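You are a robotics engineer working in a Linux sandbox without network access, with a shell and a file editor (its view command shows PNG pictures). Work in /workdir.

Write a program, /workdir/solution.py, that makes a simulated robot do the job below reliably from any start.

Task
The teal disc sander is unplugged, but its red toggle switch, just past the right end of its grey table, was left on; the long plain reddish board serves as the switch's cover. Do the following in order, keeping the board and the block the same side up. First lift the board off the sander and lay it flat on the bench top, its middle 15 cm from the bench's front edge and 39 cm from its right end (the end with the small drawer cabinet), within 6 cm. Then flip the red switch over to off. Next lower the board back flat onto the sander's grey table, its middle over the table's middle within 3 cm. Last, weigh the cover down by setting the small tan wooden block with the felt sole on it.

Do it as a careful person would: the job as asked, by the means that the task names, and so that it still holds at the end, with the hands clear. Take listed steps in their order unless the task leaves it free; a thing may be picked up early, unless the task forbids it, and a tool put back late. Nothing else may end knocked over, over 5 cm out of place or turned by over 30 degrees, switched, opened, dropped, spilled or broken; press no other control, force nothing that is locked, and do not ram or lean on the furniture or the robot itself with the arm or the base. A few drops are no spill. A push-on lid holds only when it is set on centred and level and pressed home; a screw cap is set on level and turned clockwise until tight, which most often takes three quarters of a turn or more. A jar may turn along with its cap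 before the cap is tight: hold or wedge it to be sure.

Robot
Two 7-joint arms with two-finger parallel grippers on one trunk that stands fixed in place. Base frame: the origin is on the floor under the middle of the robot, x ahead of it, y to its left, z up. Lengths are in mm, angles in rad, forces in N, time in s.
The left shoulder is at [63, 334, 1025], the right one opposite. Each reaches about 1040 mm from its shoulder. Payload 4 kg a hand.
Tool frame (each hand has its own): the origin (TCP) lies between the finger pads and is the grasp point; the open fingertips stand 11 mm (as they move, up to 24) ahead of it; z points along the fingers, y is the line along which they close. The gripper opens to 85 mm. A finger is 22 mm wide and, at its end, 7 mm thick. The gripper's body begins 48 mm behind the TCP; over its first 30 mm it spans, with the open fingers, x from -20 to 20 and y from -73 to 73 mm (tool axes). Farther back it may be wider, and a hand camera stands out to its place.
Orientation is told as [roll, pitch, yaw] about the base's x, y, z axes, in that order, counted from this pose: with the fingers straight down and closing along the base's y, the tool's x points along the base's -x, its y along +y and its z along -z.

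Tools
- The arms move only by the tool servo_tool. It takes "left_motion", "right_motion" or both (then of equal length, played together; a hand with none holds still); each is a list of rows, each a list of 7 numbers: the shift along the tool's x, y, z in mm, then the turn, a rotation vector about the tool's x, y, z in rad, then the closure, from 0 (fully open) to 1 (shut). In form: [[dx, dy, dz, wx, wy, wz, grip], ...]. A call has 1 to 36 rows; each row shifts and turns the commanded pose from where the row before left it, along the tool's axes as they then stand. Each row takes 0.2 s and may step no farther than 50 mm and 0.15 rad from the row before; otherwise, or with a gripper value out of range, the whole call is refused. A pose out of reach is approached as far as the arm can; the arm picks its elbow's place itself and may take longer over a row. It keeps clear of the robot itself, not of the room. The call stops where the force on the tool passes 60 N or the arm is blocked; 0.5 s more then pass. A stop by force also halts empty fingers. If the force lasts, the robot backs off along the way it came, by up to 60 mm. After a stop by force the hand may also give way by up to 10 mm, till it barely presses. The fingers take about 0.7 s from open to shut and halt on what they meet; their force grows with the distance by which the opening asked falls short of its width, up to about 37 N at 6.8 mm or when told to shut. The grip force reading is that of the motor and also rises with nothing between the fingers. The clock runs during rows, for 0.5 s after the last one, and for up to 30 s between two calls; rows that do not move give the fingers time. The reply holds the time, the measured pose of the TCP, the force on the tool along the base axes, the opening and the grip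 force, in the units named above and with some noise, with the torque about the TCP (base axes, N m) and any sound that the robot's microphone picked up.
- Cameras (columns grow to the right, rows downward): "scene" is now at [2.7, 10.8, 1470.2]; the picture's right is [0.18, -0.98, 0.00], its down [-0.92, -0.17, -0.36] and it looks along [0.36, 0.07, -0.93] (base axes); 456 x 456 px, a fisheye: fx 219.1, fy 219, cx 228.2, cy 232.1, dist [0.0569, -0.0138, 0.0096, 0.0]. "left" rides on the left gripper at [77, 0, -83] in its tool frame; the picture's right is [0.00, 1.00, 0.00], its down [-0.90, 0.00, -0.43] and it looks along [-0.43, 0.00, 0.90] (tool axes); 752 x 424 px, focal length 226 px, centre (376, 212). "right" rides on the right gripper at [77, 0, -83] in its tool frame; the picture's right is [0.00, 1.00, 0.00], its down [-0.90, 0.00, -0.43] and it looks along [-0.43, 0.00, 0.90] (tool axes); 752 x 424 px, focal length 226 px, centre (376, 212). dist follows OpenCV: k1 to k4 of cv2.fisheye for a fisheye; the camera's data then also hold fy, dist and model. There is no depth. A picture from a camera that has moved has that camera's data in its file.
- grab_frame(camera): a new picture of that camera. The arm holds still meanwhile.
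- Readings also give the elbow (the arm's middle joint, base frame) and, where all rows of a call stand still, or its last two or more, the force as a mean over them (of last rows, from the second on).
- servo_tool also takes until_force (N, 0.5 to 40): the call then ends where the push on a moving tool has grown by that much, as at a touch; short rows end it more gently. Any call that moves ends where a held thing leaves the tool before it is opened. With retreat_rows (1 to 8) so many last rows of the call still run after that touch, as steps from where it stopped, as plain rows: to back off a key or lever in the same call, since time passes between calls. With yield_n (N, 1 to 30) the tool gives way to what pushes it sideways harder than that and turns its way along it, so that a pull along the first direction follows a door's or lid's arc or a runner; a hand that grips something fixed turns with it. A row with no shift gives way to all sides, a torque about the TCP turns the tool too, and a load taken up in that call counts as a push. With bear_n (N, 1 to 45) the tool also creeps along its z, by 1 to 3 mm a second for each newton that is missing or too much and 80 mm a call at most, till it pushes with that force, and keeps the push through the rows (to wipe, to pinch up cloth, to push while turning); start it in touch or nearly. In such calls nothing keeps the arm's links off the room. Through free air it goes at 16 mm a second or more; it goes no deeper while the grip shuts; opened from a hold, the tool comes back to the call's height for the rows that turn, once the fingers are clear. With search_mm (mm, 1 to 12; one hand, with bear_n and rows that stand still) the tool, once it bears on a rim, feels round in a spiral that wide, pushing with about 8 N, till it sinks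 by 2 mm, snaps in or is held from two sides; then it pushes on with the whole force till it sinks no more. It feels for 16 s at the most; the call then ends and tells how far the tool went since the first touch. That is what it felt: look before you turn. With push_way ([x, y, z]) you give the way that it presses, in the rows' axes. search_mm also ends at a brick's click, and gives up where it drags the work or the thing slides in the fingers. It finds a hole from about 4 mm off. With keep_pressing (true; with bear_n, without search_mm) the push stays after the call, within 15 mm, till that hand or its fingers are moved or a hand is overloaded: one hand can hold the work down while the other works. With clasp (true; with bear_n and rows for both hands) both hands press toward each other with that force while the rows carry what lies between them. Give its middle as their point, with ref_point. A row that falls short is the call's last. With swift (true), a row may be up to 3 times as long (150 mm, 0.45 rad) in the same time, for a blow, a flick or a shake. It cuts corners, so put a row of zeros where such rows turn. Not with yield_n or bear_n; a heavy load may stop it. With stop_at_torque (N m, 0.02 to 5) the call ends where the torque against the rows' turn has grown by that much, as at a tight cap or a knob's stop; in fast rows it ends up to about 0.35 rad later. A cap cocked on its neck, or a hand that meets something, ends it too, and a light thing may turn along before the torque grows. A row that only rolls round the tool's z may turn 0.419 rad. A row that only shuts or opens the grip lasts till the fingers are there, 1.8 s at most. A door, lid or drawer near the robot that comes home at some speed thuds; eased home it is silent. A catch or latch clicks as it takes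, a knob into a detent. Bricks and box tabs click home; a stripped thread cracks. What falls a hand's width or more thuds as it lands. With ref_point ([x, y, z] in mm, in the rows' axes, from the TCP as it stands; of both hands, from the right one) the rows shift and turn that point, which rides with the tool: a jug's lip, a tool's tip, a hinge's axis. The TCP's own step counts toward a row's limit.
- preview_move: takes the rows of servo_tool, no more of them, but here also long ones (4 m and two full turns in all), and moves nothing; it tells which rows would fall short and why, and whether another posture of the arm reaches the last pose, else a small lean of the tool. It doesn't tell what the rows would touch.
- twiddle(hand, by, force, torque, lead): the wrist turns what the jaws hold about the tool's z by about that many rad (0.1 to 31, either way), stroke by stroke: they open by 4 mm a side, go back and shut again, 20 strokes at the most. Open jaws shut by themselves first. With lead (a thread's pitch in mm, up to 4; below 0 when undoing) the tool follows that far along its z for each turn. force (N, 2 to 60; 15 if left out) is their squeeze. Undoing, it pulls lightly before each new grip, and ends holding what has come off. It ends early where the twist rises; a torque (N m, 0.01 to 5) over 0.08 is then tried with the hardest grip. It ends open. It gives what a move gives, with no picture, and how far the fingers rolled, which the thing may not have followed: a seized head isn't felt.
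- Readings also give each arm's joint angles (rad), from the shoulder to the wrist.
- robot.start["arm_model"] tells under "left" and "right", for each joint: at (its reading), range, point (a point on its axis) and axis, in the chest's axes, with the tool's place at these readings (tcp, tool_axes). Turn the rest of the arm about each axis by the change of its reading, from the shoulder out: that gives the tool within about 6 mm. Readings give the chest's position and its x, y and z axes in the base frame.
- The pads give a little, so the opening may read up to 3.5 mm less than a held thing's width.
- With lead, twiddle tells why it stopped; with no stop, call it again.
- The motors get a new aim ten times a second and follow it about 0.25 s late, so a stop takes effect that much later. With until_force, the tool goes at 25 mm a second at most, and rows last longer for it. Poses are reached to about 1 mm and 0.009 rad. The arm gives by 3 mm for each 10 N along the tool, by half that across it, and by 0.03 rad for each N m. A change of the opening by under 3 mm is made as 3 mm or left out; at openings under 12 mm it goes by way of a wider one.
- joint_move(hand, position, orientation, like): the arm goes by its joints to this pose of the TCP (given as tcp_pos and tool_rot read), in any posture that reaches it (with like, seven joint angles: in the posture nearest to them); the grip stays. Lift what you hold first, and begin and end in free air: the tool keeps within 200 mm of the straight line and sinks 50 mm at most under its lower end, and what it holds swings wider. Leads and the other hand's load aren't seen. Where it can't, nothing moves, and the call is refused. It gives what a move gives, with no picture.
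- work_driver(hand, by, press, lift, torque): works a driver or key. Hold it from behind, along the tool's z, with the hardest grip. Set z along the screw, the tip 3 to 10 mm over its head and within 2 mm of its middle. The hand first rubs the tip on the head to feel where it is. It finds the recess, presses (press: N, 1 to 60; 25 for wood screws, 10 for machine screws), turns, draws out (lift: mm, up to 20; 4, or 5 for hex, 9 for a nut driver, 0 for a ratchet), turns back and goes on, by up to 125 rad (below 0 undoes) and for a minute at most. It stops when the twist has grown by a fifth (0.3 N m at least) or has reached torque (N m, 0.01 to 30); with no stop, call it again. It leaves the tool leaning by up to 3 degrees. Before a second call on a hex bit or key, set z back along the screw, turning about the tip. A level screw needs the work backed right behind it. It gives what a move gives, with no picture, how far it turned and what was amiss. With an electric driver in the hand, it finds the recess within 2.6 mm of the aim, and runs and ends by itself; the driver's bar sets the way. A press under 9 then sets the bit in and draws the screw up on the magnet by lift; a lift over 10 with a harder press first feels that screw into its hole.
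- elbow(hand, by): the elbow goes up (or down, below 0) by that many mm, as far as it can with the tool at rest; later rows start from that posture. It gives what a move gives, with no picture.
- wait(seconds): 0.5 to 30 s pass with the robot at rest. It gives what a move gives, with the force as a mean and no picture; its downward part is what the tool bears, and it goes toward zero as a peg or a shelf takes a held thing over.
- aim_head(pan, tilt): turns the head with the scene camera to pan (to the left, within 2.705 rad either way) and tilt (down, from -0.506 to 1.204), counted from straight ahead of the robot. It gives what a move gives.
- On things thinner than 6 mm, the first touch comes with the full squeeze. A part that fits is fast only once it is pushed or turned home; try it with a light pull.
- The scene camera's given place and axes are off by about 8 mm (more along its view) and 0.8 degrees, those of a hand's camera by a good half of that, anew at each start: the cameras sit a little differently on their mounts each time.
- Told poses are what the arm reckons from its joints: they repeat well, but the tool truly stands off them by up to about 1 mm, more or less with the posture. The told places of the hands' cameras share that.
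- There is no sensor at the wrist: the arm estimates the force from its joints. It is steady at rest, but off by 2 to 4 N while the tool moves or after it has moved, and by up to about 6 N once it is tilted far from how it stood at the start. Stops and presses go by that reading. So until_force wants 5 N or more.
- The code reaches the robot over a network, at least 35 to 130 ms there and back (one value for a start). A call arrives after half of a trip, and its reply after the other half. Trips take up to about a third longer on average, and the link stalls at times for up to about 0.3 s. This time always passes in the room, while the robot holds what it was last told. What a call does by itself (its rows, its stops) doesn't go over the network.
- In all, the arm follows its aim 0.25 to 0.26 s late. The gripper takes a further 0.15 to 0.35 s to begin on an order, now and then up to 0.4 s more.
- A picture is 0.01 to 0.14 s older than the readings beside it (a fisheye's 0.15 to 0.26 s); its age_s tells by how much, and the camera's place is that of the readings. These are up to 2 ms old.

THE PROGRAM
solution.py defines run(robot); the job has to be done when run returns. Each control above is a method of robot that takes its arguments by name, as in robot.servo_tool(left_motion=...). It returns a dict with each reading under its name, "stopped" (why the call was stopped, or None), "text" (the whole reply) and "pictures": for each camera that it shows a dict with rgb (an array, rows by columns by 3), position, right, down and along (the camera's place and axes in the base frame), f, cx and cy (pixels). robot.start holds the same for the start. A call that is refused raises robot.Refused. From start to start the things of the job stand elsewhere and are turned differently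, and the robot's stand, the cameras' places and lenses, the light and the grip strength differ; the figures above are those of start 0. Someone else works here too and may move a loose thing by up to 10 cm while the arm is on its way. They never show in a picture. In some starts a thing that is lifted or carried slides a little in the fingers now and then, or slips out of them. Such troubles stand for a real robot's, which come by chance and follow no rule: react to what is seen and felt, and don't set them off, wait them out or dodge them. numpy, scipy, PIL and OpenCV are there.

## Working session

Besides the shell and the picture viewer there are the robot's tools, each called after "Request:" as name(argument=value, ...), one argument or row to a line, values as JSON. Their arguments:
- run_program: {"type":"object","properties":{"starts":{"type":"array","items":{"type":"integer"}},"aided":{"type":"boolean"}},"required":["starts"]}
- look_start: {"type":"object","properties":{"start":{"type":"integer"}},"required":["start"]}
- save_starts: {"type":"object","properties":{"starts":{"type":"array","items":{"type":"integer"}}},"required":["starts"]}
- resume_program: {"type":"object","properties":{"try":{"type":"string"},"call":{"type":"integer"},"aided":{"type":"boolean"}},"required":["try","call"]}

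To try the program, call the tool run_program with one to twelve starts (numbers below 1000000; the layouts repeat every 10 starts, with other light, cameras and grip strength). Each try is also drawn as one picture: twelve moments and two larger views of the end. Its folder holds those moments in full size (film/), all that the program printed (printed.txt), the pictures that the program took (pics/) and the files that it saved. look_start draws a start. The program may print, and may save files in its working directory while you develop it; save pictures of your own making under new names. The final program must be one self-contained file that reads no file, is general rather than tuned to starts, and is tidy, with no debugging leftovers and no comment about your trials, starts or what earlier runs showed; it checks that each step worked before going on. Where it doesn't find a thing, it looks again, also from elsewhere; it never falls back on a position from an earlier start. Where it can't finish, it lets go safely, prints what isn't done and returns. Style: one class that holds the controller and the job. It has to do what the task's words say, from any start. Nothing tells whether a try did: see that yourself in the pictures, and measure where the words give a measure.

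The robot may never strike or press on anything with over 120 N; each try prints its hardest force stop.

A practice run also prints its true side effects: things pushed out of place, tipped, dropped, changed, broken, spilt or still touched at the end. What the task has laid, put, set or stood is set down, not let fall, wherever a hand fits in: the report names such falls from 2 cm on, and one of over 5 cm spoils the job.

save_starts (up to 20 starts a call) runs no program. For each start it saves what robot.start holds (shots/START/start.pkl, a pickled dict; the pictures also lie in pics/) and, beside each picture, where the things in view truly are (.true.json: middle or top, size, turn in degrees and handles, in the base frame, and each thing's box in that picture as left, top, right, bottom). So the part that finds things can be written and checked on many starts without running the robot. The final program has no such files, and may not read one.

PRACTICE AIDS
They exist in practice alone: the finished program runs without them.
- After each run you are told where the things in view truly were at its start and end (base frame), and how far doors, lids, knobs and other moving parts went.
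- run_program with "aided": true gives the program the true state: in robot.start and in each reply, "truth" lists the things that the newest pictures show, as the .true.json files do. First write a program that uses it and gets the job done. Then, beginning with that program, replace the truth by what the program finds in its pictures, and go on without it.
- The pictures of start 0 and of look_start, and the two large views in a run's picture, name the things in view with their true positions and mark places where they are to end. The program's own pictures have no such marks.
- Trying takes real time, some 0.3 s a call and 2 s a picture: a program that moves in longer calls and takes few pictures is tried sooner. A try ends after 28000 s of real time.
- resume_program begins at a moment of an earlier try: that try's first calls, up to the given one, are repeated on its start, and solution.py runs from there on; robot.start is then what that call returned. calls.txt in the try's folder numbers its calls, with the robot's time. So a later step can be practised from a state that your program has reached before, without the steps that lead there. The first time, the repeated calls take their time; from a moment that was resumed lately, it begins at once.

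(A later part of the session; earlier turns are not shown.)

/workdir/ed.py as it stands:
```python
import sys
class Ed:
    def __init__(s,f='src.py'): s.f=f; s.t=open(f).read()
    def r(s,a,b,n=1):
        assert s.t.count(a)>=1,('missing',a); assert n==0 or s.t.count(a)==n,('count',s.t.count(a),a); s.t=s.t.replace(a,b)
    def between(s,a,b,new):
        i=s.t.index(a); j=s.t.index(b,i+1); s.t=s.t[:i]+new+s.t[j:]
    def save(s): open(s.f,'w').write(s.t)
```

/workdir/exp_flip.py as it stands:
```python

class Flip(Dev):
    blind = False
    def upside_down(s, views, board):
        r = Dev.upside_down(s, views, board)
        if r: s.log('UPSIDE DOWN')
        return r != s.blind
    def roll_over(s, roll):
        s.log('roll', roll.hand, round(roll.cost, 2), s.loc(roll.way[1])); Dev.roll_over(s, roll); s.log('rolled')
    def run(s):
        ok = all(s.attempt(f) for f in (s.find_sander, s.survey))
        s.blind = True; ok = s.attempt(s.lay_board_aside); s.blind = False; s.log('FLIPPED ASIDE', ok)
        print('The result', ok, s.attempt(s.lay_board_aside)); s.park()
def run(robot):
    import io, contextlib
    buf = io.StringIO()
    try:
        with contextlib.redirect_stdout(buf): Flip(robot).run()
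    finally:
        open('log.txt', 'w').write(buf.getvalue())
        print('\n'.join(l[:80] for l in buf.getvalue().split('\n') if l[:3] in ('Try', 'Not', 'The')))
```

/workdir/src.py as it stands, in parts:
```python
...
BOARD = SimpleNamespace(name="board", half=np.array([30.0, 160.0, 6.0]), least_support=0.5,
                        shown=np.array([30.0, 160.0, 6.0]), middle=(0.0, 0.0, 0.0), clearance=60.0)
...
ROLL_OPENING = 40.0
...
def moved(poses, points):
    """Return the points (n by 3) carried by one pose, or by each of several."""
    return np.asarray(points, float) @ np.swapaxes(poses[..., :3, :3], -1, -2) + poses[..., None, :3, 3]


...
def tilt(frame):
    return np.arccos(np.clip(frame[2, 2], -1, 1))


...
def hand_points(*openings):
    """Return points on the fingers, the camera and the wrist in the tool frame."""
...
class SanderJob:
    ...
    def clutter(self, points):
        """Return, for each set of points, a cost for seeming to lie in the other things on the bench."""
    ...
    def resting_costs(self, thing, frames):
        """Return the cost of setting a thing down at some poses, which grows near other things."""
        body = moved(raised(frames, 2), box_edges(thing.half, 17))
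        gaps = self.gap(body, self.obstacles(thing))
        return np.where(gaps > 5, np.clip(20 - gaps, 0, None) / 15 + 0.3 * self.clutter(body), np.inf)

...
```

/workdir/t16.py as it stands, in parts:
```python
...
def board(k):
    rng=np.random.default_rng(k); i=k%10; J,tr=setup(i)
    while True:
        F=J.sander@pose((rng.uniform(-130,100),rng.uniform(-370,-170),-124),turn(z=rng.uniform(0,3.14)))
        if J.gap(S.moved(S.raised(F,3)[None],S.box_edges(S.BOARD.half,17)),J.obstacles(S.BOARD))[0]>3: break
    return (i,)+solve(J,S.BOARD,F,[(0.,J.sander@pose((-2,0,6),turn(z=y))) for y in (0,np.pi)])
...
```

```bash
cd /workdir && for s in 70 71 73 77; do echo == $s; cut -c1-170 runs/023_start$s/log.txt | head -60; done; cat dev.py
```

```text
== 70
   37 calib right True [-5.8 -1.2 -5. ] [-0.21, 0.11, 0.08] 880.4
   42 survey True [ 589.1  -50.4 1010.4] 0.24 corner (-163.7,-646.6,-130.0 y0.0 t0.0)
   58 #9 find board (-31.6,-1.6,6.0 y-0.4 t0.0) 1.00 0.4s
   58 roll left 4.53 (-30.6,146.0,7.0 y179.6 t90.0)
   86 calib left True [ 2.8  2.4 -2.2] [0.24, -0.09, -0.2] 880.4
  123 rolled
  142 #15 find board (-32.6,-2.3,6.0 y-0.7 t0.0) 0.99 0.4s
  142 UPSIDE DOWN
  142 plan right c3.25 grip [ 0.   0.  14.7] cam [-0.0, 1.0, 0.0] stops 4 (-14.0,-256.5,-124.0 y45.0 t0.0) 8.4s
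  198 #22 find board (-14.2,-256.0,-124.0 y44.8 t0.0) 0.95 0.3s
  198 UPSIDE DOWN
  198 FLIPPED ASIDE True
  222 #24 find board (-14.2,-256.0,-124.0 y44.8 t0.0) 0.98 0.3s
  222 UPSIDE DOWN
  222 plan right c8.91 grip [  0.  -55.   14.7] cam [-0.0, -1.0, 0.0] stops 5 (-20.0,0.0,6.0 y-159.9 t0.0) 2.1s
  232  #25 look_again board 0.42 [ 8.1 -6.5  0. ] [ 0.   0.  -1.2]
Trying again: the board is not where it was
  256 #27 find board (-33.6,-328.6,-124.0 y45.1 t0.0) 1.00 0.4s
  256 UPSIDE DOWN
  256 plan right c9.20 grip [ 0.  55.  14.7] cam [-0.0, 1.0, 0.0] stops 5 (-20.0,0.0,6.0 y20.1 t0.0) 2.4s
  308 #34 find board (-19.5,0.2,6.0 y20.0 t0.0) 1.00 0.3s
  308 UPSIDE DOWN
  308 roll left 1.44 (-70.1,138.8,7.0 y-160.0 t90.0)
  346 rolled
  366 #36 find board (-21.1,0.1,6.0 y19.9 t0.0) 1.00 0.3s
  366 plan right c3.67 grip [ 0.  55.  14.7] cam [-0.0, -1.0, 0.0] stops 5 (-14.0,-256.5,-124.0 y90.0 t0.0) 7.9s
  421 #44 find board (-15.9,-256.0,-124.0 y89.5 t0.0) 1.00 0.3s
The result True True
== 71
   40 calib right True [1.9 4.2 1. ] [0.27, 0.21, -0.04] 880.2
   50 survey True [ 309.7 -521.  1010.2] -44.89 corner (-159.0,-648.0,-130.0 y0.1 t0.0)
   69 #9 find board (27.6,-4.3,6.0 y179.8 t0.0) 0.96 0.4s
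   69 plan right c13.96 grip [   0.  -120.9   16.1] cam [-0.0, 0.99, 0.15] stops 4 (-20.0,0.0,6.0 y-159.9 t0.0) 1.1s
  121 #15 find board (-20.8,-0.3,6.0 y-160.1 t0.0) 1.00 0.4s
  121 roll left 1.79 (-71.0,138.5,7.0 y-160.1 t90.0)
  145 calib left True [-0.1 -2.8 -3.3] [-0.16, -0.16, -0.13] 880.2
  182 rolled
  212 #21 find board (-22.1,-3.0,6.0 y-160.2 t0.0) 1.00 0.4s
  212 UPSIDE DOWN
  212 plan right c3.71 grip [  0.  -55.   14.7] cam [-0.0, 1.0, 0.0] stops 5 (-10.0,-257.7,-124.0 y90.1 t0.0) 4.8s
  238   go err 1.8 0.006 [-0.83, 0.28, 0.68, 1.44, -0.17, 1.48, -2.42] [-1.33, 0.25, 0.0, 1.42, -0.0, 1.47, -2.59]
  240   go err 0.6 0.005 [-0.89, 0.38, 0.62, 1.74, -0.24, 1.1, -2.34] [-1.33, 0.34, 0.0, 1.73, -0.0, 1.07, -2.59]
  280 #29 find board (-10.6,-258.2,-124.0 y90.3 t0.0) 1.00 0.4s
  280 UPSIDE DOWN
  280 FLIPPED ASIDE True
  308 #31 find board (-10.6,-258.2,-124.0 y90.3 t0.0) 1.00 0.4s
  308 UPSIDE DOWN
  308 plan right c10.62 grip [  0.  -55.   14.7] cam [-0.0, 1.0, 0.0] stops 5 (-20.0,0.0,6.0 y-159.9 t0.0) 3.2s
  370 #38 find board (-21.3,1.7,6.0 y-159.7 t0.0) 1.00 0.3s
  370 UPSIDE DOWN
  370 roll left 2.39 (-72.5,140.1,7.0 y-159.7 t90.0)
  412 rolled
  440 #40 find board (-24.2,1.3,6.0 y-159.5 t0.0) 0.99 0.3s
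  440 plan right c2.48 grip [  0.  -55.   14.7] cam [-0.0, 1.0, 0.0] stops 5 (-31.9,-267.7,-124.0 y-119.9 t0.0) 5.8s
  464   go err 0.8 0.005 [-0.75, -0.04, 0.72, 1.74, 0.03, 1.43, 0.16] [-1.49, -0.01, 0.0, 1.73, -0.0, 1.43, 0.19]
  466   go err 1.0 0.007 [-0.81, 0.11, 0.76, 2.07, -0.1, 0.99, 0.33] [-1.49, 0.1, 0.0, 2.05, -0.0, 0.99, 0.19]
  468   go err 0.6 0.004 [-0.87, 0.21, 0.75, 2.15, -0.19, 0.84, 0.43] [-1.49, 0.18, 0.0, 2.14, -0.0, 0.83, 0.19]
  498 #48 find board (-32.2,-267.6,-124.0 y60.1 t0.0) 1.00 0.3s
The result True True
== 73
   41 calib left True [-5.1  0.7  0.3] [0.04, 0.27, -0.26] 882.2
   50 survey True [ 487.4  342.9 1012.2] 45.22 corner (-161.3,-645.6,-130.0 y-0.1 t0.0)
   68    fit flat 0.81 (-20.7,1.5,6.0 y-0.2 t0.0)
   68    fit free 0.97 (-21.0,2.0,5.3 y-0.2 t7.0)
   68 #9 find board (-20.7,1.5,6.0 y-0.2 t0.0) 0.81 1.1s
   68 roll left 4.62 (-20.2,149.1,7.0 y-0.2 t90.0)
   98 rolled
  120    fit flat 0.84 (-22.1,0.1,6.0 y-0.2 t0.0)
  120    fit free 0.97 (-22.0,1.0,4.2 y-0.1 t6.9)
  120 #11 find board (-22.1,0.1,6.0 y-0.2 t0.0) 0.84 1.3s
  120 UPSIDE DOWN
  120 plan left c2.24 grip [  0.  118.   14.7] cam [-0.0, -1.0, 0.0] stops 4 (-32.9,-265.8,-124.0 y59.9 t0.0) 4.5s
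  134  #13 look_again board 0.57 [-1.5  0.9  0. ] [ 0.   0.  -0.1]
  138  #14 hold_as_seen board 1.00 [-0.1  5.1 -4.3] [-0.  0. -0.]
  141  #15 hold_as_seen board 1.00 [-0.9  4.7 -3. ] [ 0.3 -0.   0. ]
  143  #16 hold_as_seen board 1.00 [-0.6  6.9 -3.9] [ 0.3  0.  -0. ]
  167 #18 find board (-38.8,-262.7,-124.0 y60.4 t0.0) 0.99 0.3s
  167 UPSIDE DOWN
  167 FLIPPED ASIDE True
  190 #20 find board (-39.2,-262.7,-124.0 y60.4 t0.0) 1.00 0.3s
  190 UPSIDE DOWN
  190 plan left c11.44 grip [  0.  -49.3  17.1] cam [-0.0, -0.96, 0.3] stops 5 (-20.0,0.0,6.0 y-20.1 t0.0) 2.7s
  218  #25 hold_as_seen board 0.96 [ 0.2 -2.1 -5. ] [-1.1 -0.   0. ]
  249 #27 find board (-22.2,-3.3,6.0 y-19.5 t0.0) 0.91 0.4s
  249 UPSIDE DOWN
  249 roll right 2.83 (-71.5,-142.4,7.0 y160.5 t90.0)
  266 calib right True [0.1 3.2 2.6] [0.01, -0.07, -0.37] 882.2
  302 rolled
  330 #33 find board (-24.1,-3.2,6.0 y-19.5 t0.0) 0.88 0.3s
  330 plan left c2.19 grip [  0.  -49.3  17.1] cam [-0.0, -0.96, 0.3] stops 5 (-10.8,-255.8,-124.0 y44.9 t0.0) 5.9s
  347  #36 hold_as_seen board 0.97 [-1.  -1.4 -7.7] [-2.9 -0.   0. ]
  379 #41 find board (-10.6,-256.2,-124.0 y44.7 t0.0) 0.95 0.3s
The result True True
== 77
   36 calib right True [ 2.4 -2.8 -4.9] [-0.11, -0.01, -0.61] 880.2
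   40 survey True [ 638.4  -52.  1010.2] 0.06 corner (-161.9,-647.5,-130.0 y0.1 t0.0)
   56 #9 find board (31.0,0.7,6.0 y-0.2 t0.0) 0.88 0.4s
   56 roll left 2.3 (31.6,148.3,7.0 y179.8 t90.0)
   83 calib left True [1.3 0.4 1.6] [-0.39, 0.33, -0.2] 880.2
  121 rolled
  141 #15 find board (31.3,1.6,6.0 y-1.0 t0.0) 1.00 0.3s
  141 UPSIDE DOWN
  141 plan right c10.51 grip [   0.  -110.9   16.1] cam [-0.0, 0.99, 0.15] stops 5 (-12.2,-257.4,-124.0 y-89.9 t0.0) 6.6s
  166  #18 hold_as_seen board 1.00 [-0.2 -5.4 -2.6] [0.6 0.  0. ]
  168  #19 hold_as_seen board 0.95 [-0.3 -3.6 -2.8] [-0.1 -0.   0. ]
  173  #20 hold_as_seen board 1.00 [ 0.2 -5.2 -1. ] [ 0.8 -0.   0. ]
  175  #21 hold_as_seen board 1.00 [ 0.6 -5.5 -2.3] [ 0. -0. -0.]
  202 #23 find board (-15.2,-257.7,-124.0 y90.4 t0.0) 1.00 0.3s
  202 UPSIDE DOWN
  202 FLIPPED ASIDE True
  225 #25 find board (-15.3,-257.8,-124.0 y90.4 t0.0) 1.00 0.4s
  225 UPSIDE DOWN
  225 plan right c12.65 grip [  0.  -55.   14.7] cam [-0.0, -1.0, 0.0] stops 4 (-20.0,0.0,6.0 y-20.1 t0.0) 1.3s
  250  #29 hold_as_seen board 0.95 [-0.5 -1.  -4.2] [-0.5 -0.  -0. ]
  280 #31 find board (-19.6,-1.4,6.0 y159.5 t0.0) 0.95 0.4s
  280 UPSIDE DOWN
  280 roll right 2.61 (-71.2,-139.6,7.0 y-20.5 t90.0)
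  318 rolled
  344 #33 find board (-18.1,-3.0,6.0 y159.6 t0.0) 0.96 0.4s
  344 plan right c3.15 grip [ 0.  55.  14.7] cam [-0.0, -1.0, 0.0] stops 4 (-34.2,-267.4,-124.0 y-149.9 t0.0) 5.8s
  396 #40 find board (-33.3,-270.1,-124.0 y30.3 t0.0) 1.00 0.3s
The result True True


# ---- development wrapper
import pickle as _pk, time as _time, sys as _sys
np.set_printoptions(precision=1, suppress=True, linewidth=200)
class Dev(SanderJob):
    n = 0
    def log(s, *a): print(f"{s.state['clock']:5.0f}", *a)
    def loc(s, T):
        if T is None: return 'None'
        D = inv(s.sander) @ T
        return f"({D[0,3]:.1f},{D[1,3]:.1f},{D[2,3]:.1f} y{np.degrees(heading(D)):.1f} t{np.degrees(tilt(D)):.1f})"
    def look(s):
        r = s.robot.grab_frame(camera=s.hand); real = s.robot
        s.robot = SimpleNamespace(grab_frame=lambda camera: r)
        try: v = SanderJob.look(s)
        finally: s.robot = real
        f = _sys._getframe(1); tag = f.f_code.co_name + '-' + f.f_back.f_code.co_name.strip('<>')
        if f.f_back.f_code.co_name[0] == '<': tag += '-' + f.f_back.f_back.f_code.co_name
        _pk.dump(dict(pic=r['pictures'][s.hand], cam=s.hand, tag=tag, truth={t['name']: t for t in r.get('truth') or []}, state={k: x for k, x in s.state.items() if k not in ('pictures', 'arm_model')},
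                      mem={k: getattr(s, k) for k in ('bench_tint', 'mount_error', 'bench_height', 'corner', 'sander', 'seen', 'opening')}), open(f'shot_{s.n:03d}_{tag}.pkl', 'wb'))
        s.n += 1
        return v
    def servo(s, steps, **k):
        r = SanderJob.servo(s, steps, **k)
        snd = [l for l in s.state['text'].split('\n') if 'heard' in l]
        if r and 'as much as' not in r or snd or r and _sys._getframe(2).f_code.co_name != 'lower': s.log('  servo', (r or '')[:80], snd, 'F', s.state[s.hand + '_wrist_force'], 'w', s.grip_width(), s.loc(s.tool())[:22])
        return r
    def go(s, way, *a, **k):
        try: SanderJob.go(s, way, *a, **k)
        finally:
            d, t = apart(s.tool(), way[-1]); q = np.array(s.state[s.hand + '_joint angles'])
            if d > 3 or t > .025 or abs(q[2]) > 0.6: s.log(f'  go err {d:.1f} {t:.3f}', q.round(2).tolist(), s.joints(s.hand, way[-1][None])[0].round(2).tolist())
    def swing(s, tool):
        r = SanderJob.swing(s, tool)
        if not r: s.log('  swing refused')
        return r
    def calibrate(s, views):
        r = SanderJob.calibrate(s, views); E = s.mount_error.get(s.hand, np.eye(4))
        s.log('calib', s.hand, r, E[:3, 3], np.degrees(Rotation.from_matrix(E[:3, :3]).as_rotvec()).round(2).tolist(), round(s.bench_height, 1)); return r
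    def survey(s):
        r = SanderJob.survey(s); s.log('survey', r, s.sander[:3, 3], round(np.degrees(heading(s.sander)), 2), 'corner', s.loc(s.corner)); return r
    def find(s, views, thing, near, radius):
        t = _time.process_time(); r = SanderJob.find(s, views, thing, near, radius)
        s.log(f'#{s.n-1} find', thing.name, s.loc(r), '' if r is None else f'{s.support(views, thing, r):.2f}', f'{_time.process_time()-t:.1f}s'); return r
    def best_fit(s, views, thing, guesses, slack, freedom=None):
        r = SanderJob.best_fit(s, views, thing, guesses, slack, freedom); who = _sys._getframe(1).f_code.co_name
        if who in ('find', 'find_tipped_block'):
            if r[1] is not None and (freedom is None and (r[0] < .85 or thing is TIPPED_BLOCK) or freedom is FREE and slack < 20): s.log('   fit', 'tipped' if thing is TIPPED_BLOCK else 'flat' if freedom is None else 'free', f'{r[0]:.2f}', s.loc(r[1]))
        elif r[1] is not None and (r[0] < .7 or not within(guesses[0], r[1], 4, .04)) and who != 'find_table':
            D = inv(guesses[0]) @ r[1]; s.log(f' #{s.n-1}', who, thing.name, f'{r[0]:.2f}', D[:3, 3], np.degrees(Rotation.from_matrix(D[:3, :3]).as_rotvec()))
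        return r
    def find_knob(s, view):
        r = SanderJob.find_knob(s, view); s.log(f'#{s.n-1} knob', r); return r
    def plan(s, thing, begin, goals):
        t = _time.process_time(); r = SanderJob.plan(s, thing, begin, goals)
        if r is None: s.log('plan None')
        else:
            G = r.grip.pose; s.log('plan', r.hand, f'c{r.cost:.2f} grip', G[:3, 3], 'cam', G[:3, 0].round(2).tolist(), 'stops', len(r.route), s.loc(r.end), f'{_time.process_time()-t:.1f}s')
        return r
def run(robot):
    import builtins, io, contextlib
    buf = io.StringIO()
    try:
        with contextlib.redirect_stdout(buf): Dev(robot).run()
    finally:
        open('log.txt', 'w').write(buf.getvalue())
        L = buf.getvalue().split('\n')
        print('\n'.join(l[:110] for l in L if l[:3] in ('Try', 'Not', 'The')))
```

View /workdir/runs/023_start77/film.png

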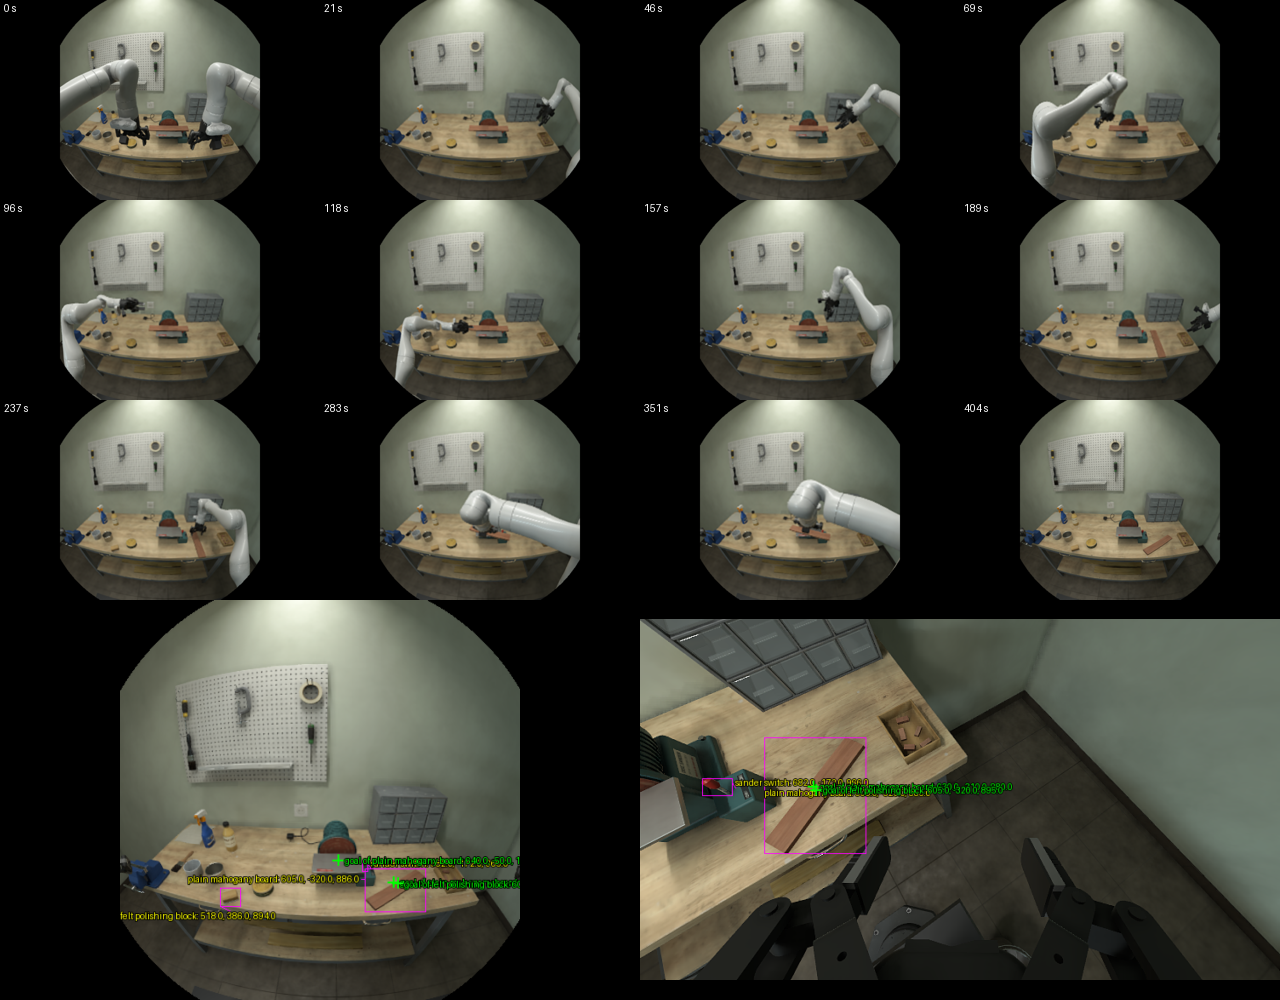

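```bash
cd /workdir && export OMP_NUM_THREADS=1 OPENBLAS_NUM_THREADS=1 && python - <<'E'
from ed import Ed
e = Ed()
e.r('''        best = SimpleNamespace(cost=np.inf)
        points = hand_points(2 * BOARD.half[2], ROLL_OPENING)
''', '''        best = SimpleNamespace(cost=np.inf)
        if tilt(board) > 0.05 or np.isinf(self.resting_costs(BOARD, board[None])[0]):
            return best
        points = hand_points(2 * BOARD.half[2], ROLL_OPENING)
''')
e.r('''            if cost < best.cost and tilt(board) < 0.05:
                cost += self.clutter(moved(tools[::2], points)).max()
                if cost < best.cost:
                    best = SimpleNamespace(cost=cost, hand=hand, way=way)
''', '''            if cost < best.cost:
                cost += self.clutter(moved(tools[::2], points)).max()
            if cost < best.cost:
                best = SimpleNamespace(cost=cost, hand=hand, way=way)
''')
e.save()
E
python -m pyflakes src.py 2>/dev/null; awk 'length>112' src.py | head; cat src.py dev.py exp_flip.py > solution.py; python -c "import ast;ast.parse(open('solution.py').read())"
```

```text
(no output)
```

Request:
run_program(
  starts=[87,72,74,75,76,78,79],
  aided=true,
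)

```text
start 87: the program ran to its end; ended at 417 s after 176 calls; force stops 0; side effects: none; picture: runs/024_start87/film.png
truly, at the start (base frame, mm): plain mahogany board middle [668.0, -50.0, 1016.0], turned 0.0 degrees; side bench top top [788.0, 30.0, 880.0], turned -90.0 degrees; sander switch middle [682.0, -172.0, 966.0], turned to 24.0 degrees (shut -24.0, open 24.0); sander table top [640.0, -50.0, 1010.0], turned 0.0 degrees; felt polishing block middle [518.0, 386.0, 894.0], turned -58.0 degrees; wax tin middle [591.0, 260.0, 895.0], turned -90.0 degrees; sanding disc middle [704.0, -50.0, 1015.0], turned to 0.0 degrees (shut 0.0, open 360.0)
truly, at the end (base frame, mm): plain mahogany board middle [603.0, -317.0, 886.0], turned 30.0 degrees; side bench top top [788.0, 30.0, 880.0], turned -90.0 degrees; sander switch middle [682.0, -172.0, 966.0], turned to 24.0 degrees (shut -24.0, open 24.0); sander table top [640.0, -50.0, 1010.0], turned 0.0 degrees; felt polishing block middle [518.0, 386.0, 894.0], turned -58.0 degrees
truly, parts that move: sander switch turns from -24 (shut) to 24 (open) degrees: 24 at the start, 24 to 24 on the way, 24 at the end; sanding disc turns from 0 (shut) to 360 (open) degrees: 0 at the start, 0 to 0 on the way, 0 at the end; right side bench drawer slides from 0 (shut) to 385 (open) mm: 0 at the start, 0 to 0 on the way, 0 at the end; top left small parts cabinet drawer slides from 0 (shut) to 125 (open) mm: 0 at the start, 0 to 0 on the way, 0 at the end; middle second small parts cabinet drawer slides from 0 (shut) to 125 (open) mm: 0 at the start, 0 to 0 on the way, 0 at the end; middle left small parts cabinet drawer slides from 0 (shut) to 125 (open) mm: 0 at the start, 0 to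 0 on the way, 0 at the end; bottom left small parts cabinet drawer slides from 0 (shut) to 125 (open) mm: 0 at the start, 0 to 0 on the way, 0 at the end; bottom second small parts cabinet drawer slides from 0 (shut) to 125 (open) mm: 0 at the start, 0 to 0 on the way, 0 at the end
The result True True

start 72: the program ran to its end; ended at 491 s after 194 calls; force stops 0; side effects: none; picture: runs/024_start72/film.png
truly, at the start (base frame, mm): plain mahogany board middle [359.0, -495.0, 1016.0], turned -45.0 degrees; sander table top [347.0, -488.0, 1010.0], turned -45.0 degrees; felt polishing block middle [462.0, -184.0, 894.0], turned -178.0 degrees; sanding disc middle [392.0, -533.0, 1015.0], turned to 0.0 degrees (shut 0.0, open 360.0); wax tin middle [531.0, -289.0, 895.0], turned -135.0 degrees
truly, at the end (base frame, mm): plain mahogany board middle [134.0, -658.0, 886.0], turned -165.0 degrees; side bench top top [508.0, -536.0, 880.0], turned -135.0 degrees; sander switch middle [290.0, -604.0, 966.0], turned to 24.0 degrees (shut -24.0, open 24.0); sander table top [347.0, -488.0, 1010.0], turned -45.0 degrees; felt polishing block middle [462.0, -184.0, 894.0], turned -178.0 degrees; sanding disc middle [392.0, -533.0, 1015.0], turned to 0.0 degrees (shut 0.0, open 360.0)
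truly, parts that move: sanding disc turns from 0 (shut) to 360 (open) degrees: 0 at the start, 0 to 0 on the way, 0 at the end; right side bench drawer slides from 0 (shut) to 385 (open) mm: 0 at the start, 0 to 0 on the way, 0 at the end; top left small parts cabinet drawer slides from 0 (shut) to 125 (open) mm: 0 at the start, 0 to 0 on the way, 0 at the end; middle left small parts cabinet drawer slides from 0 (shut) to 125 (open) mm: 0 at the start, 0 to 0 on the way, 0 at the end; top second small parts cabinet drawer slides from 0 (shut) to 125 (open) mm: 0 at the start, 0 to 0 on the way, 0 at the end; middle second small parts cabinet drawer slides from 0 (shut) to 125 (open) mm: 0 at the start, 0 to 0 on the way, 0 at the end; bottom left small parts cabinet drawer slides from 0 (shut) to 125 (open) mm: 0 at the start, 0 to 0 on the way, 0 at the end; sander switch turns from -24 (shut) to 24 (open) degrees: 24 at the start, 24 to 24 on the way, 24 at the end
The result True True

start 74: the program ran to its end; ended at 445 s after 190 calls; force stops 0; side effects: none; picture: runs/024_start74/film.png
truly, at the start (base frame, mm): plain mahogany board middle [660.0, -49.0, 1016.0], turned 0.0 degrees; side bench top top [788.0, 30.0, 880.0], turned -90.0 degrees; sander switch middle [682.0, -172.0, 966.0], turned to 24.0 degrees (shut -24.0, open 24.0); sander table top [640.0, -50.0, 1010.0], turned 0.0 degrees; felt polishing block middle [678.0, 368.0, 894.0], turned -175.0 degrees; wax tin middle [630.0, 225.0, 895.0], turned -90.0 degrees; sanding disc middle [704.0, -50.0, 1015.0], turned to 0.0 degrees (shut 0.0, open 360.0)
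truly, at the end (base frame, mm): plain mahogany board middle [604.0, -319.0, 886.0], turned 31.0 degrees; sander switch middle [682.0, -172.0, 966.0], turned to 24.0 degrees (shut -24.0, open 24.0); sander table top [640.0, -50.0, 1010.0], turned 0.0 degrees; felt polishing block middle [678.0, 368.0, 894.0], turned -175.0 degrees
truly, parts that move: sander switch turns from -24 (shut) to 24 (open) degrees: 24 at the start, 24 to 24 on the way, 24 at the end; sanding disc turns from 0 (shut) to 360 (open) degrees: 0 at the start, -11.5 to 0 on the way, -11.5 at the end; top second small parts cabinet drawer slides from 0 (shut) to 125 (open) mm: 0 at the start, 0 to 0 on the way, 0 at the end; top left small parts cabinet drawer slides from 0 (shut) to 125 (open) mm: 0 at the start, 0 to 0 on the way, 0 at the end; right side bench drawer slides from 0 (shut) to 385 (open) mm: 0 at the start, 0 to 0 on the way, 0 at the end; top third small parts cabinet drawer slides from 0 (shut) to 125 (open) mm: 0 at the start, 0 to 0 on the way, 0 at the end; water sprayer trigger turns from 0 (shut) to 20 (open) degrees: -0 at the start, -0 to -0 on the way, -0 at the end; left side bench drawer slides from 0 (shut) to 385 (open) mm: 0 at the start, 0 to 0 on the way, 0 at the end
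The result True True

start 75: the program ran to its end; ended at 389 s after 163 calls; force stops 0; side effects: none; picture: runs/024_start75/film.png
truly, at the start (base frame, mm): plain mahogany board middle [596.0, -4.0, 1016.0], turned 0.0 degrees; sander switch middle [632.0, -122.0, 966.0], turned to 24.0 degrees (shut -24.0, open 24.0); sander table top [590.0, 0.0, 1010.0], turned 0.0 degrees; felt polishing block middle [705.0, 306.0, 894.0], turned 34.0 degrees; sanding disc middle [654.0, 0.0, 1015.0], turned to 0.0 degrees (shut 0.0, open 360.0); wax tin middle [580.0, 274.0, 895.0], turned -90.0 degrees
truly, at the end (base frame, mm): plain mahogany board middle [555.0, -269.0, 886.0], turned 30.0 degrees; side bench top top [738.0, 80.0, 880.0], turned -90.0 degrees; sander switch middle [632.0, -122.0, 966.0], turned to 24.0 degrees (shut -24.0, open 24.0); sander table top [590.0, 0.0, 1010.0], turned 0.0 degrees; felt polishing block middle [705.0, 306.0, 894.0], turned 34.0 degrees; wood offcut middle [520.0, -570.0, 891.0], turned -82.0 degrees; wood offcut middle [533.0, -526.0, 891.0], turned -122.0 degrees
truly, parts that move: sander switch turns from -24 (shut) to 24 (open) degrees: 24 at the start, 24 to 24 on the way, 24 at the end; sanding disc turns from 0 (shut) to 360 (open) degrees: 0 at the start, 0 to 0 on the way, 0 at the end; top second small parts cabinet drawer slides from 0 (shut) to 125 (open) mm: 0 at the start, 0 to 0 on the way, 0 at the end; top third small parts cabinet drawer slides from 0 (shut) to 125 (open) mm: 0 at the start, 0 to 0 on the way, 0 at the end; top left small parts cabinet drawer slides from 0 (shut) to 125 (open) mm: 0 at the start, 0 to 0 on the way, 0 at the end; middle second small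 parts cabinet drawer slides from 0 (shut) to 125 (open) mm: 0 at the start, 0 to 0 on the way, 0 at the end; middle third small parts cabinet drawer slides from 0 (shut) to 125 (open) mm: 0 at the start, 0 to 0 on the way, 0 at the end; right side bench drawer slides from 0 (shut) to 385 (open) mm: 0 at the start, 0 to 0 on the way, 0 at the end
The result True True

start 76: the program ran to its end; ended at 389 s after 165 calls; force stops 0; side effects: none; picture: runs/024_start76/film.png
truly, at the start (base frame, mm): plain mahogany board middle [496.0, 349.0, 1016.0], turned 45.0 degrees; side bench top top [536.0, 508.0, 880.0], turned -45.0 degrees; sander table top [488.0, 346.0, 1010.0], turned 45.0 degrees; felt polishing block middle [384.0, 675.0, 894.0], turned -103.0 degrees; sanding disc middle [534.0, 392.0, 1015.0], turned to 0.0 degrees (shut 0.0, open 360.0); wax tin middle [289.0, 532.0, 895.0], turned -45.0 degrees
truly, at the end (base frame, mm): plain mahogany board middle [663.0, 157.0, 886.0], turned 91.0 degrees; sander switch middle [604.0, 290.0, 966.0], turned to 24.0 degrees (shut -24.0, open 24.0); sander table top [488.0, 346.0, 1010.0], turned 45.0 degrees; felt polishing block middle [384.0, 675.0, 894.0], turned -103.0 degrees; wax tin middle [289.0, 532.0, 895.0], turned -45.0 degrees; sanding disc middle [534.0, 392.0, 1015.0], turned to 0.0 degrees (shut 0.0, open 360.0)
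truly, parts that move: sanding disc turns from 0 (shut) to 360 (open) degrees: 0 at the start, 0 to 0 on the way, 0 at the end; sander switch turns from -24 (shut) to 24 (open) degrees: 24 at the start, 24 to 24 on the way, 24 at the end; right side bench drawer slides from 0 (shut) to 385 (open) mm: 0 at the start, 0 to 0 on the way, 0 at the end; top left small parts cabinet drawer slides from 0 (shut) to 125 (open) mm: 0 at the start, 0 to 0 on the way, 0 at the end; middle left small parts cabinet drawer slides from 0 (shut) to 125 (open) mm: 0 at the start, 0 to 0 on the way, 0 at the end; top second small parts cabinet drawer slides from 0 (shut) to 125 (open) mm: 0 at the start, 0 to 0 on the way, 0 at the end; middle second small parts cabinet drawer slides from 0 (shut) to 125 (open) mm: 0 at the start, 0 to 0 on the way, 0 at the end; bottom left small parts cabinet drawer slides from 0 (shut) to 125 (open) mm: 0 at the start, 0 to 0 on the way, 0 at the end
The result True True

start 78: the program ran to its end; ended at 531 s after 204 calls; force stops 0; side effects: none; picture: runs/024_start78/film.png
truly, at the start (base frame, mm): plain mahogany board middle [332.0, -541.0, 1016.0], turned -45.0 degrees; side bench top top [472.0, -571.0, 880.0], turned -135.0 degrees; sander table top [311.0, -523.0, 1010.0], turned -45.0 degrees; felt polishing block middle [718.0, -400.0, 894.0], turned -123.0 degrees; sanding disc middle [357.0, -569.0, 1015.0], turned to 0.0 degrees (shut 0.0, open 360.0); wax tin middle [491.0, -329.0, 895.0], turned -135.0 degrees; oil pot middle [682.0, -180.0, 910.0], turned -45.0 degrees; mixing cup middle [774.0, -88.0, 910.0], turned -45.0 degrees
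truly, at the end (base frame, mm): plain mahogany board middle [99.0, -688.0, 886.0], turned -164.0 degrees; side bench top top [472.0, -571.0, 880.0], turned -135.0 degrees; sander switch middle [254.0, -639.0, 966.0], turned to 24.0 degrees (shut -24.0, open 24.0); sander table top [311.0, -523.0, 1010.0], turned -45.0 degrees; felt polishing block middle [718.0, -400.0, 894.0], turned -123.0 degrees; sanding disc middle [357.0, -569.0, 1015.0], turned to 0.0 degrees (shut 0.0, open 360.0)
truly, parts that move: sanding disc turns from 0 (shut) to 360 (open) degrees: 0 at the start, 0 to 0 on the way, 0 at the end; right side bench drawer slides from 0 (shut) to 385 (open) mm: 0 at the start, 0 to 0 on the way, 0 at the end; left side bench drawer slides from 0 (shut) to 385 (open) mm: 0 at the start, 0 to 0 on the way, 0 at the end; sander switch turns from -24 (shut) to 24 (open) degrees: 24 at the start, 24 to 24 on the way, 24 at the end; top left small parts cabinet drawer slides from 0 (shut) to 125 (open) mm: 0 at the start, 0 to 0 on the way, 0 at the end; middle left small parts cabinet drawer slides from 0 (shut) to 125 (open) mm: 0 at the start, 0 to 0 on the way, 0 at the end; top second small parts cabinet drawer slides from 0 (shut) to 125 (open) mm: 0 at the start, 0 to 0 on the way, 0 at the end; middle second small parts cabinet drawer slides from 0 (shut) to 125 (open) mm: 0 at the start, 0 to 0 on the way, 0 at the end
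Trying again: the board is not where it was
The result True True

start 79: the program ran to its end; ended at 480 s after 200 calls; force stops 0; side effects: none; picture: runs/024_start79/film.png
truly, at the start (base frame, mm): plain mahogany board middle [668.0, -102.0, 1016.0], turned 0.0 degrees; side bench top top [788.0, -20.0, 880.0], turned -90.0 degrees; sander switch middle [682.0, -222.0, 966.0], turned to 24.0 degrees (shut -24.0, open 24.0); sander table top [640.0, -100.0, 1010.0], turned 0.0 degrees; felt polishing block middle [725.0, 181.0, 894.0], turned 58.0 degrees; wax tin middle [630.0, 138.0, 895.0], turned -90.0 degrees; sanding disc middle [704.0, -100.0, 1015.0], turned to 0.0 degrees (shut 0.0, open 360.0)
truly, at the end (base frame, mm): plain mahogany board middle [606.0, -369.0, 886.0], turned -150.0 degrees; side bench top top [788.0, -20.0, 880.0], turned -90.0 degrees; sander switch middle [682.0, -222.0, 966.0], turned to 24.0 degrees (shut -24.0, open 24.0); sander table top [640.0, -100.0, 1010.0], turned 0.0 degrees; felt polishing block middle [725.0, 181.0, 894.0], turned 58.0 degrees
truly, parts that move: sander switch turns from -24 (shut) to 24 (open) degrees: 24 at the start, 24 to 24 on the way, 24 at the end; sanding disc turns from 0 (shut) to 360 (open) degrees: 0 at the start, 0 to 0 on the way, 0 at the end; right side bench drawer slides from 0 (shut) to 385 (open) mm: 0 at the start, 0 to 0 on the way, 0 at the end; water sprayer trigger turns from 0 (shut) to 20 (open) degrees: -0 at the start, -0 to -0 on the way, -0 at the end; left side bench drawer slides from 0 (shut) to 385 (open) mm: 0 at the start, 0 to 0 on the way, 0 at the end; top left small parts cabinet drawer slides from 0 (shut) to 125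 (open) mm: 0 at the start, 0 to 0 on the way, 0 at the end; middle left small parts cabinet drawer slides from 0 (shut) to 125 (open) mm: 0 at the start, 0 to 0 on the way, 0 at the end; top second small parts cabinet drawer slides from 0 (shut) to 125 (open) mm: 0 at the start, 0 to 0 on the way, 0 at the end
Trying again: the board is not where it was
The result True True
```

```bash
cd /workdir && for s in 87 72 74 75 76 78 79; do echo == $s; grep -E "roll|UPSIDE|FLIPPED|Trying|servo|result" runs/024_start$s/log.txt | cut -c1-130 | tr '\n' '|' | cut -c1-700; echo; done; grep -n "resting_costs(BOARD" src.py; head -3 solution.py; tail -3 solution.py
```

```text
== 87
   97 roll right 3.16 (-70.9,-138.0,7.0 y-20.1 t90.0)|  134 rolled|  161 UPSIDE DOWN|  216 UPSIDE DOWN|  216 FLIPPED ASIDE True|  240 UPSIDE DOWN|  292 UPSIDE DOWN|  292 roll right 2.55 (-72.8,-141.5,7.0 y-20.1 t90.0)|  330 rolled|The result True True|

== 72
  116 roll left 3.65 (-68.1,135.6,7.0 y20.3 t90.0)|  170 rolled|  200 UPSIDE DOWN|  266 UPSIDE DOWN|  266 FLIPPED ASIDE True|  295 UPSIDE DOWN|  356 UPSIDE DOWN|  356 roll left 3.15 (-67.5,131.7,7.0 y19.9 t90.0)|  394 rolled|The result True True|

== 74
  127 roll left 3.04 (-69.3,139.5,7.0 y-159.5 t90.0)|  168 rolled|  189 UPSIDE DOWN|  253 UPSIDE DOWN|  253 FLIPPED ASIDE True|  277 UPSIDE DOWN|  330 UPSIDE DOWN|  330 roll right 2.69 (-69.4,-136.2,7.0 y160.2 t90.0)|  365 rolled|The result True True|

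== 75
   57 roll left 3.63 (6.7,145.4,7.0 y180.0 t90.0)|  122 rolled|  144 UPSIDE DOWN|  202 UPSIDE DOWN|  202 FLIPPED ASIDE True|  227 UPSIDE DOWN|  279 UPSIDE DOWN|  279 roll right 2.46 (-72.3,-140.0,7.0 y160.2 t90.0)|  314 rolled|The result True True|

== 76
   67 roll left 3.44 (9.4,144.5,7.0 y179.7 t90.0)|  105 rolled|  123 UPSIDE DOWN|  171 UPSIDE DOWN|  171 FLIPPED ASIDE True|  193 UPSIDE DOWN|  252 UPSIDE DOWN|  252 roll right 2.81 (-70.4,-138.0,7.0 y-20.0 t90.0)|  303 rolled|The result True True|

== 78
  120 roll left 2.08 (-70.2,138.3,7.0 y19.9 t90.0)|  174 rolled|  205 UPSIDE DOWN|  269 UPSIDE DOWN|  269 FLIPPED ASIDE True|  298 UPSIDE DOWN|Trying again: the board is not where it was|  336 UPSIDE DOWN|  398 UPSIDE DOWN|  398 roll left 1.84 (-69.0,138.8,7.0 y-160.1 t90.0)|  441 rolled|The result True True|

== 79
  125 roll left 2.79 (-71.9,137.7,7.0 y-159.7 t90.0)|  167 rolled|  188 UPSIDE DOWN|  251 UPSIDE DOWN|  251 FLIPPED ASIDE True|  274 UPSIDE DOWN|Trying again: the board is not where it was|  306 UPSIDE DOWN|  360 UPSIDE DOWN|  360 roll left 1.41 (-71.6,136.8,7.0 y19.9 t90.0)|  395 rolled|The result True True|

989:        if tilt(board) > 0.05 or np.isinf(self.resting_costs(BOARD, board[None])[0]):
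"""Uncover the sander's switch, flip it to off, put the cover back and weigh it down.

Poses are 4 x 4 matrices in the base frame, in mm.  The sander's own frame has its origin in the
    finally:
        open('log.txt', 'w').write(buf.getvalue())
        print('\n'.join(l[:80] for l in buf.getvalue().split('\n') if l[:3] in ('Try', 'Not', 'The')))
```

```bash
cd /workdir && cp src.py solution.py && cut -c1-150 runs/024_start74/log.txt; ls runs/024_start74 | head -60 | tr '\n' ' '; grep -l "sanding disc" runs/*/*.txt 2>/dev/null | head -3
```

```text
   36 calib right True [ 0.6  0.6 -0.4] [0.0, -0.02, -0.54] 878.7
   41 survey True [ 637.9  -45.9 1008.7] 0.65 corner (-162.2,-651.4,-130.0 y0.1 t0.0)
   56 #9 find board (24.7,0.1,6.0 y-0.6 t0.0) 0.91 0.4s
   56 plan left c9.32 grip [  0.  113.7  17.1] cam [-0.0, -0.96, 0.3] stops 4 (-20.0,0.0,6.0 y20.1 t0.0) 0.6s
   85 calib left True [-2.5  3.  -2.5] [-0.59, 0.18, 0.61] 878.7
   90  #14 look_again board 1.00 [-3.6 -3.4  0. ] [ 0.   0.  -0.3]
  127 #19 find board (-17.6,1.3,6.0 y20.5 t0.0) 0.97 0.3s
  127 roll left 3.04 (-69.3,139.5,7.0 y-159.5 t90.0)
  168 rolled
  189 #21 find board (-7.3,5.3,6.0 y24.7 t0.0) 1.00 0.3s
  189 UPSIDE DOWN
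  189 plan left c9.51 grip [  0.  127.2  17.6] cam [-0.0, -0.88, 0.48] stops 4 (-13.2,-261.0,-124.0 y45.1 t0.0) 6.2s
  210  #22 look_again board 1.00 [-3.3 -2.9  0. ] [ 0.   0.  -0.6]
  253 #28 find board (-9.9,-258.8,-124.0 y45.8 t0.0) 1.00 0.3s
  253 UPSIDE DOWN
  253 FLIPPED ASIDE True
  277 #30 find board (-10.1,-259.0,-124.0 y45.8 t0.0) 0.99 0.3s
  277 UPSIDE DOWN
  277 plan right c10.60 grip [  0.  -55.   14.7] cam [-0.0, -1.0, 0.0] stops 5 (-20.0,0.0,6.0 y-20.1 t0.0) 1.6s
  330 #37 find board (-19.3,2.6,6.0 y160.2 t0.0) 0.97 0.3s
  330 UPSIDE DOWN
  330 roll right 2.69 (-69.4,-136.2,7.0 y160.2 t90.0)
  365 rolled
  384 #39 find board (-21.3,3.7,6.0 y161.3 t0.0) 0.98 0.3s
  384 plan right c2.89 grip [ 0.  55.  14.7] cam [-0.0, -1.0, 0.0] stops 5 (-35.2,-271.1,-124.0 y-149.9 t0.0) 4.4s
  438 #47 find board (-35.5,-269.7,-124.0 y31.0 t0.0) 1.00 0.3s
The result True True
calls.txt film film.png log.txt pics printed.txt shot_000_find_sander-attempt.pkl shot_001_find_sander-attempt.pkl shot_002_look_at-engage.pkl shot_003_look_at-engage.pkl shot_004_look_at-engage.pkl shot_005_look_at-engage.pkl shot_006_look_at-survey.pkl shot_007_look_at-survey.pkl shot_008_look_at-locate.pkl shot_009_look_at-locate.pkl shot_010_look_at-engage.pkl shot_011_look_at-engage.pkl shot_012_look_at-engage.pkl shot_013_look_at-engage.pkl shot_014_look_again-take.pkl shot_015_look_again-take.pkl shot_016_hold_as_seen-carry.pkl shot_017_hold_as_seen-carry.pkl shot_018_look_at-locate.pkl shot_019_look_at-locate.pkl shot_020_look_at-locate.pkl shot_021_look_at-locate.pkl shot_022_look_again-take.pkl shot_023_look_again-take.pkl shot_024_hold_as_seen-carry.pkl shot_025_hold_as_seen-carry.pkl shot_026_hold_as_seen-carry.pkl shot_027_look_at-locate.pkl shot_028_look_at-locate.pkl shot_029_look_at-locate.pkl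 shot_030_look_at-locate.pkl shot_031_look_again-take.pkl shot_032_look_again-take.pkl shot_033_hold_as_seen-carry.pkl shot_034_hold_as_seen-carry.pkl shot_035_hold_as_seen-carry.pkl shot_036_look_at-locate.pkl shot_037_look_at-locate.pkl shot_038_look_at-locate.pkl shot_039_look_at-locate.pkl shot_040_look_again-take.pkl shot_041_look_again-take.pkl shot_042_hold_as_seen-carry.pkl shot_043_hold_as_seen-carry.pkl shot_044_hold_as_seen-carry.pkl shot_045_hold_as_seen-carry.pkl shot_046_look_at-locate.pkl shot_047_look_at-locate.pkl solution.py runs/003_start4/printed.txt
```

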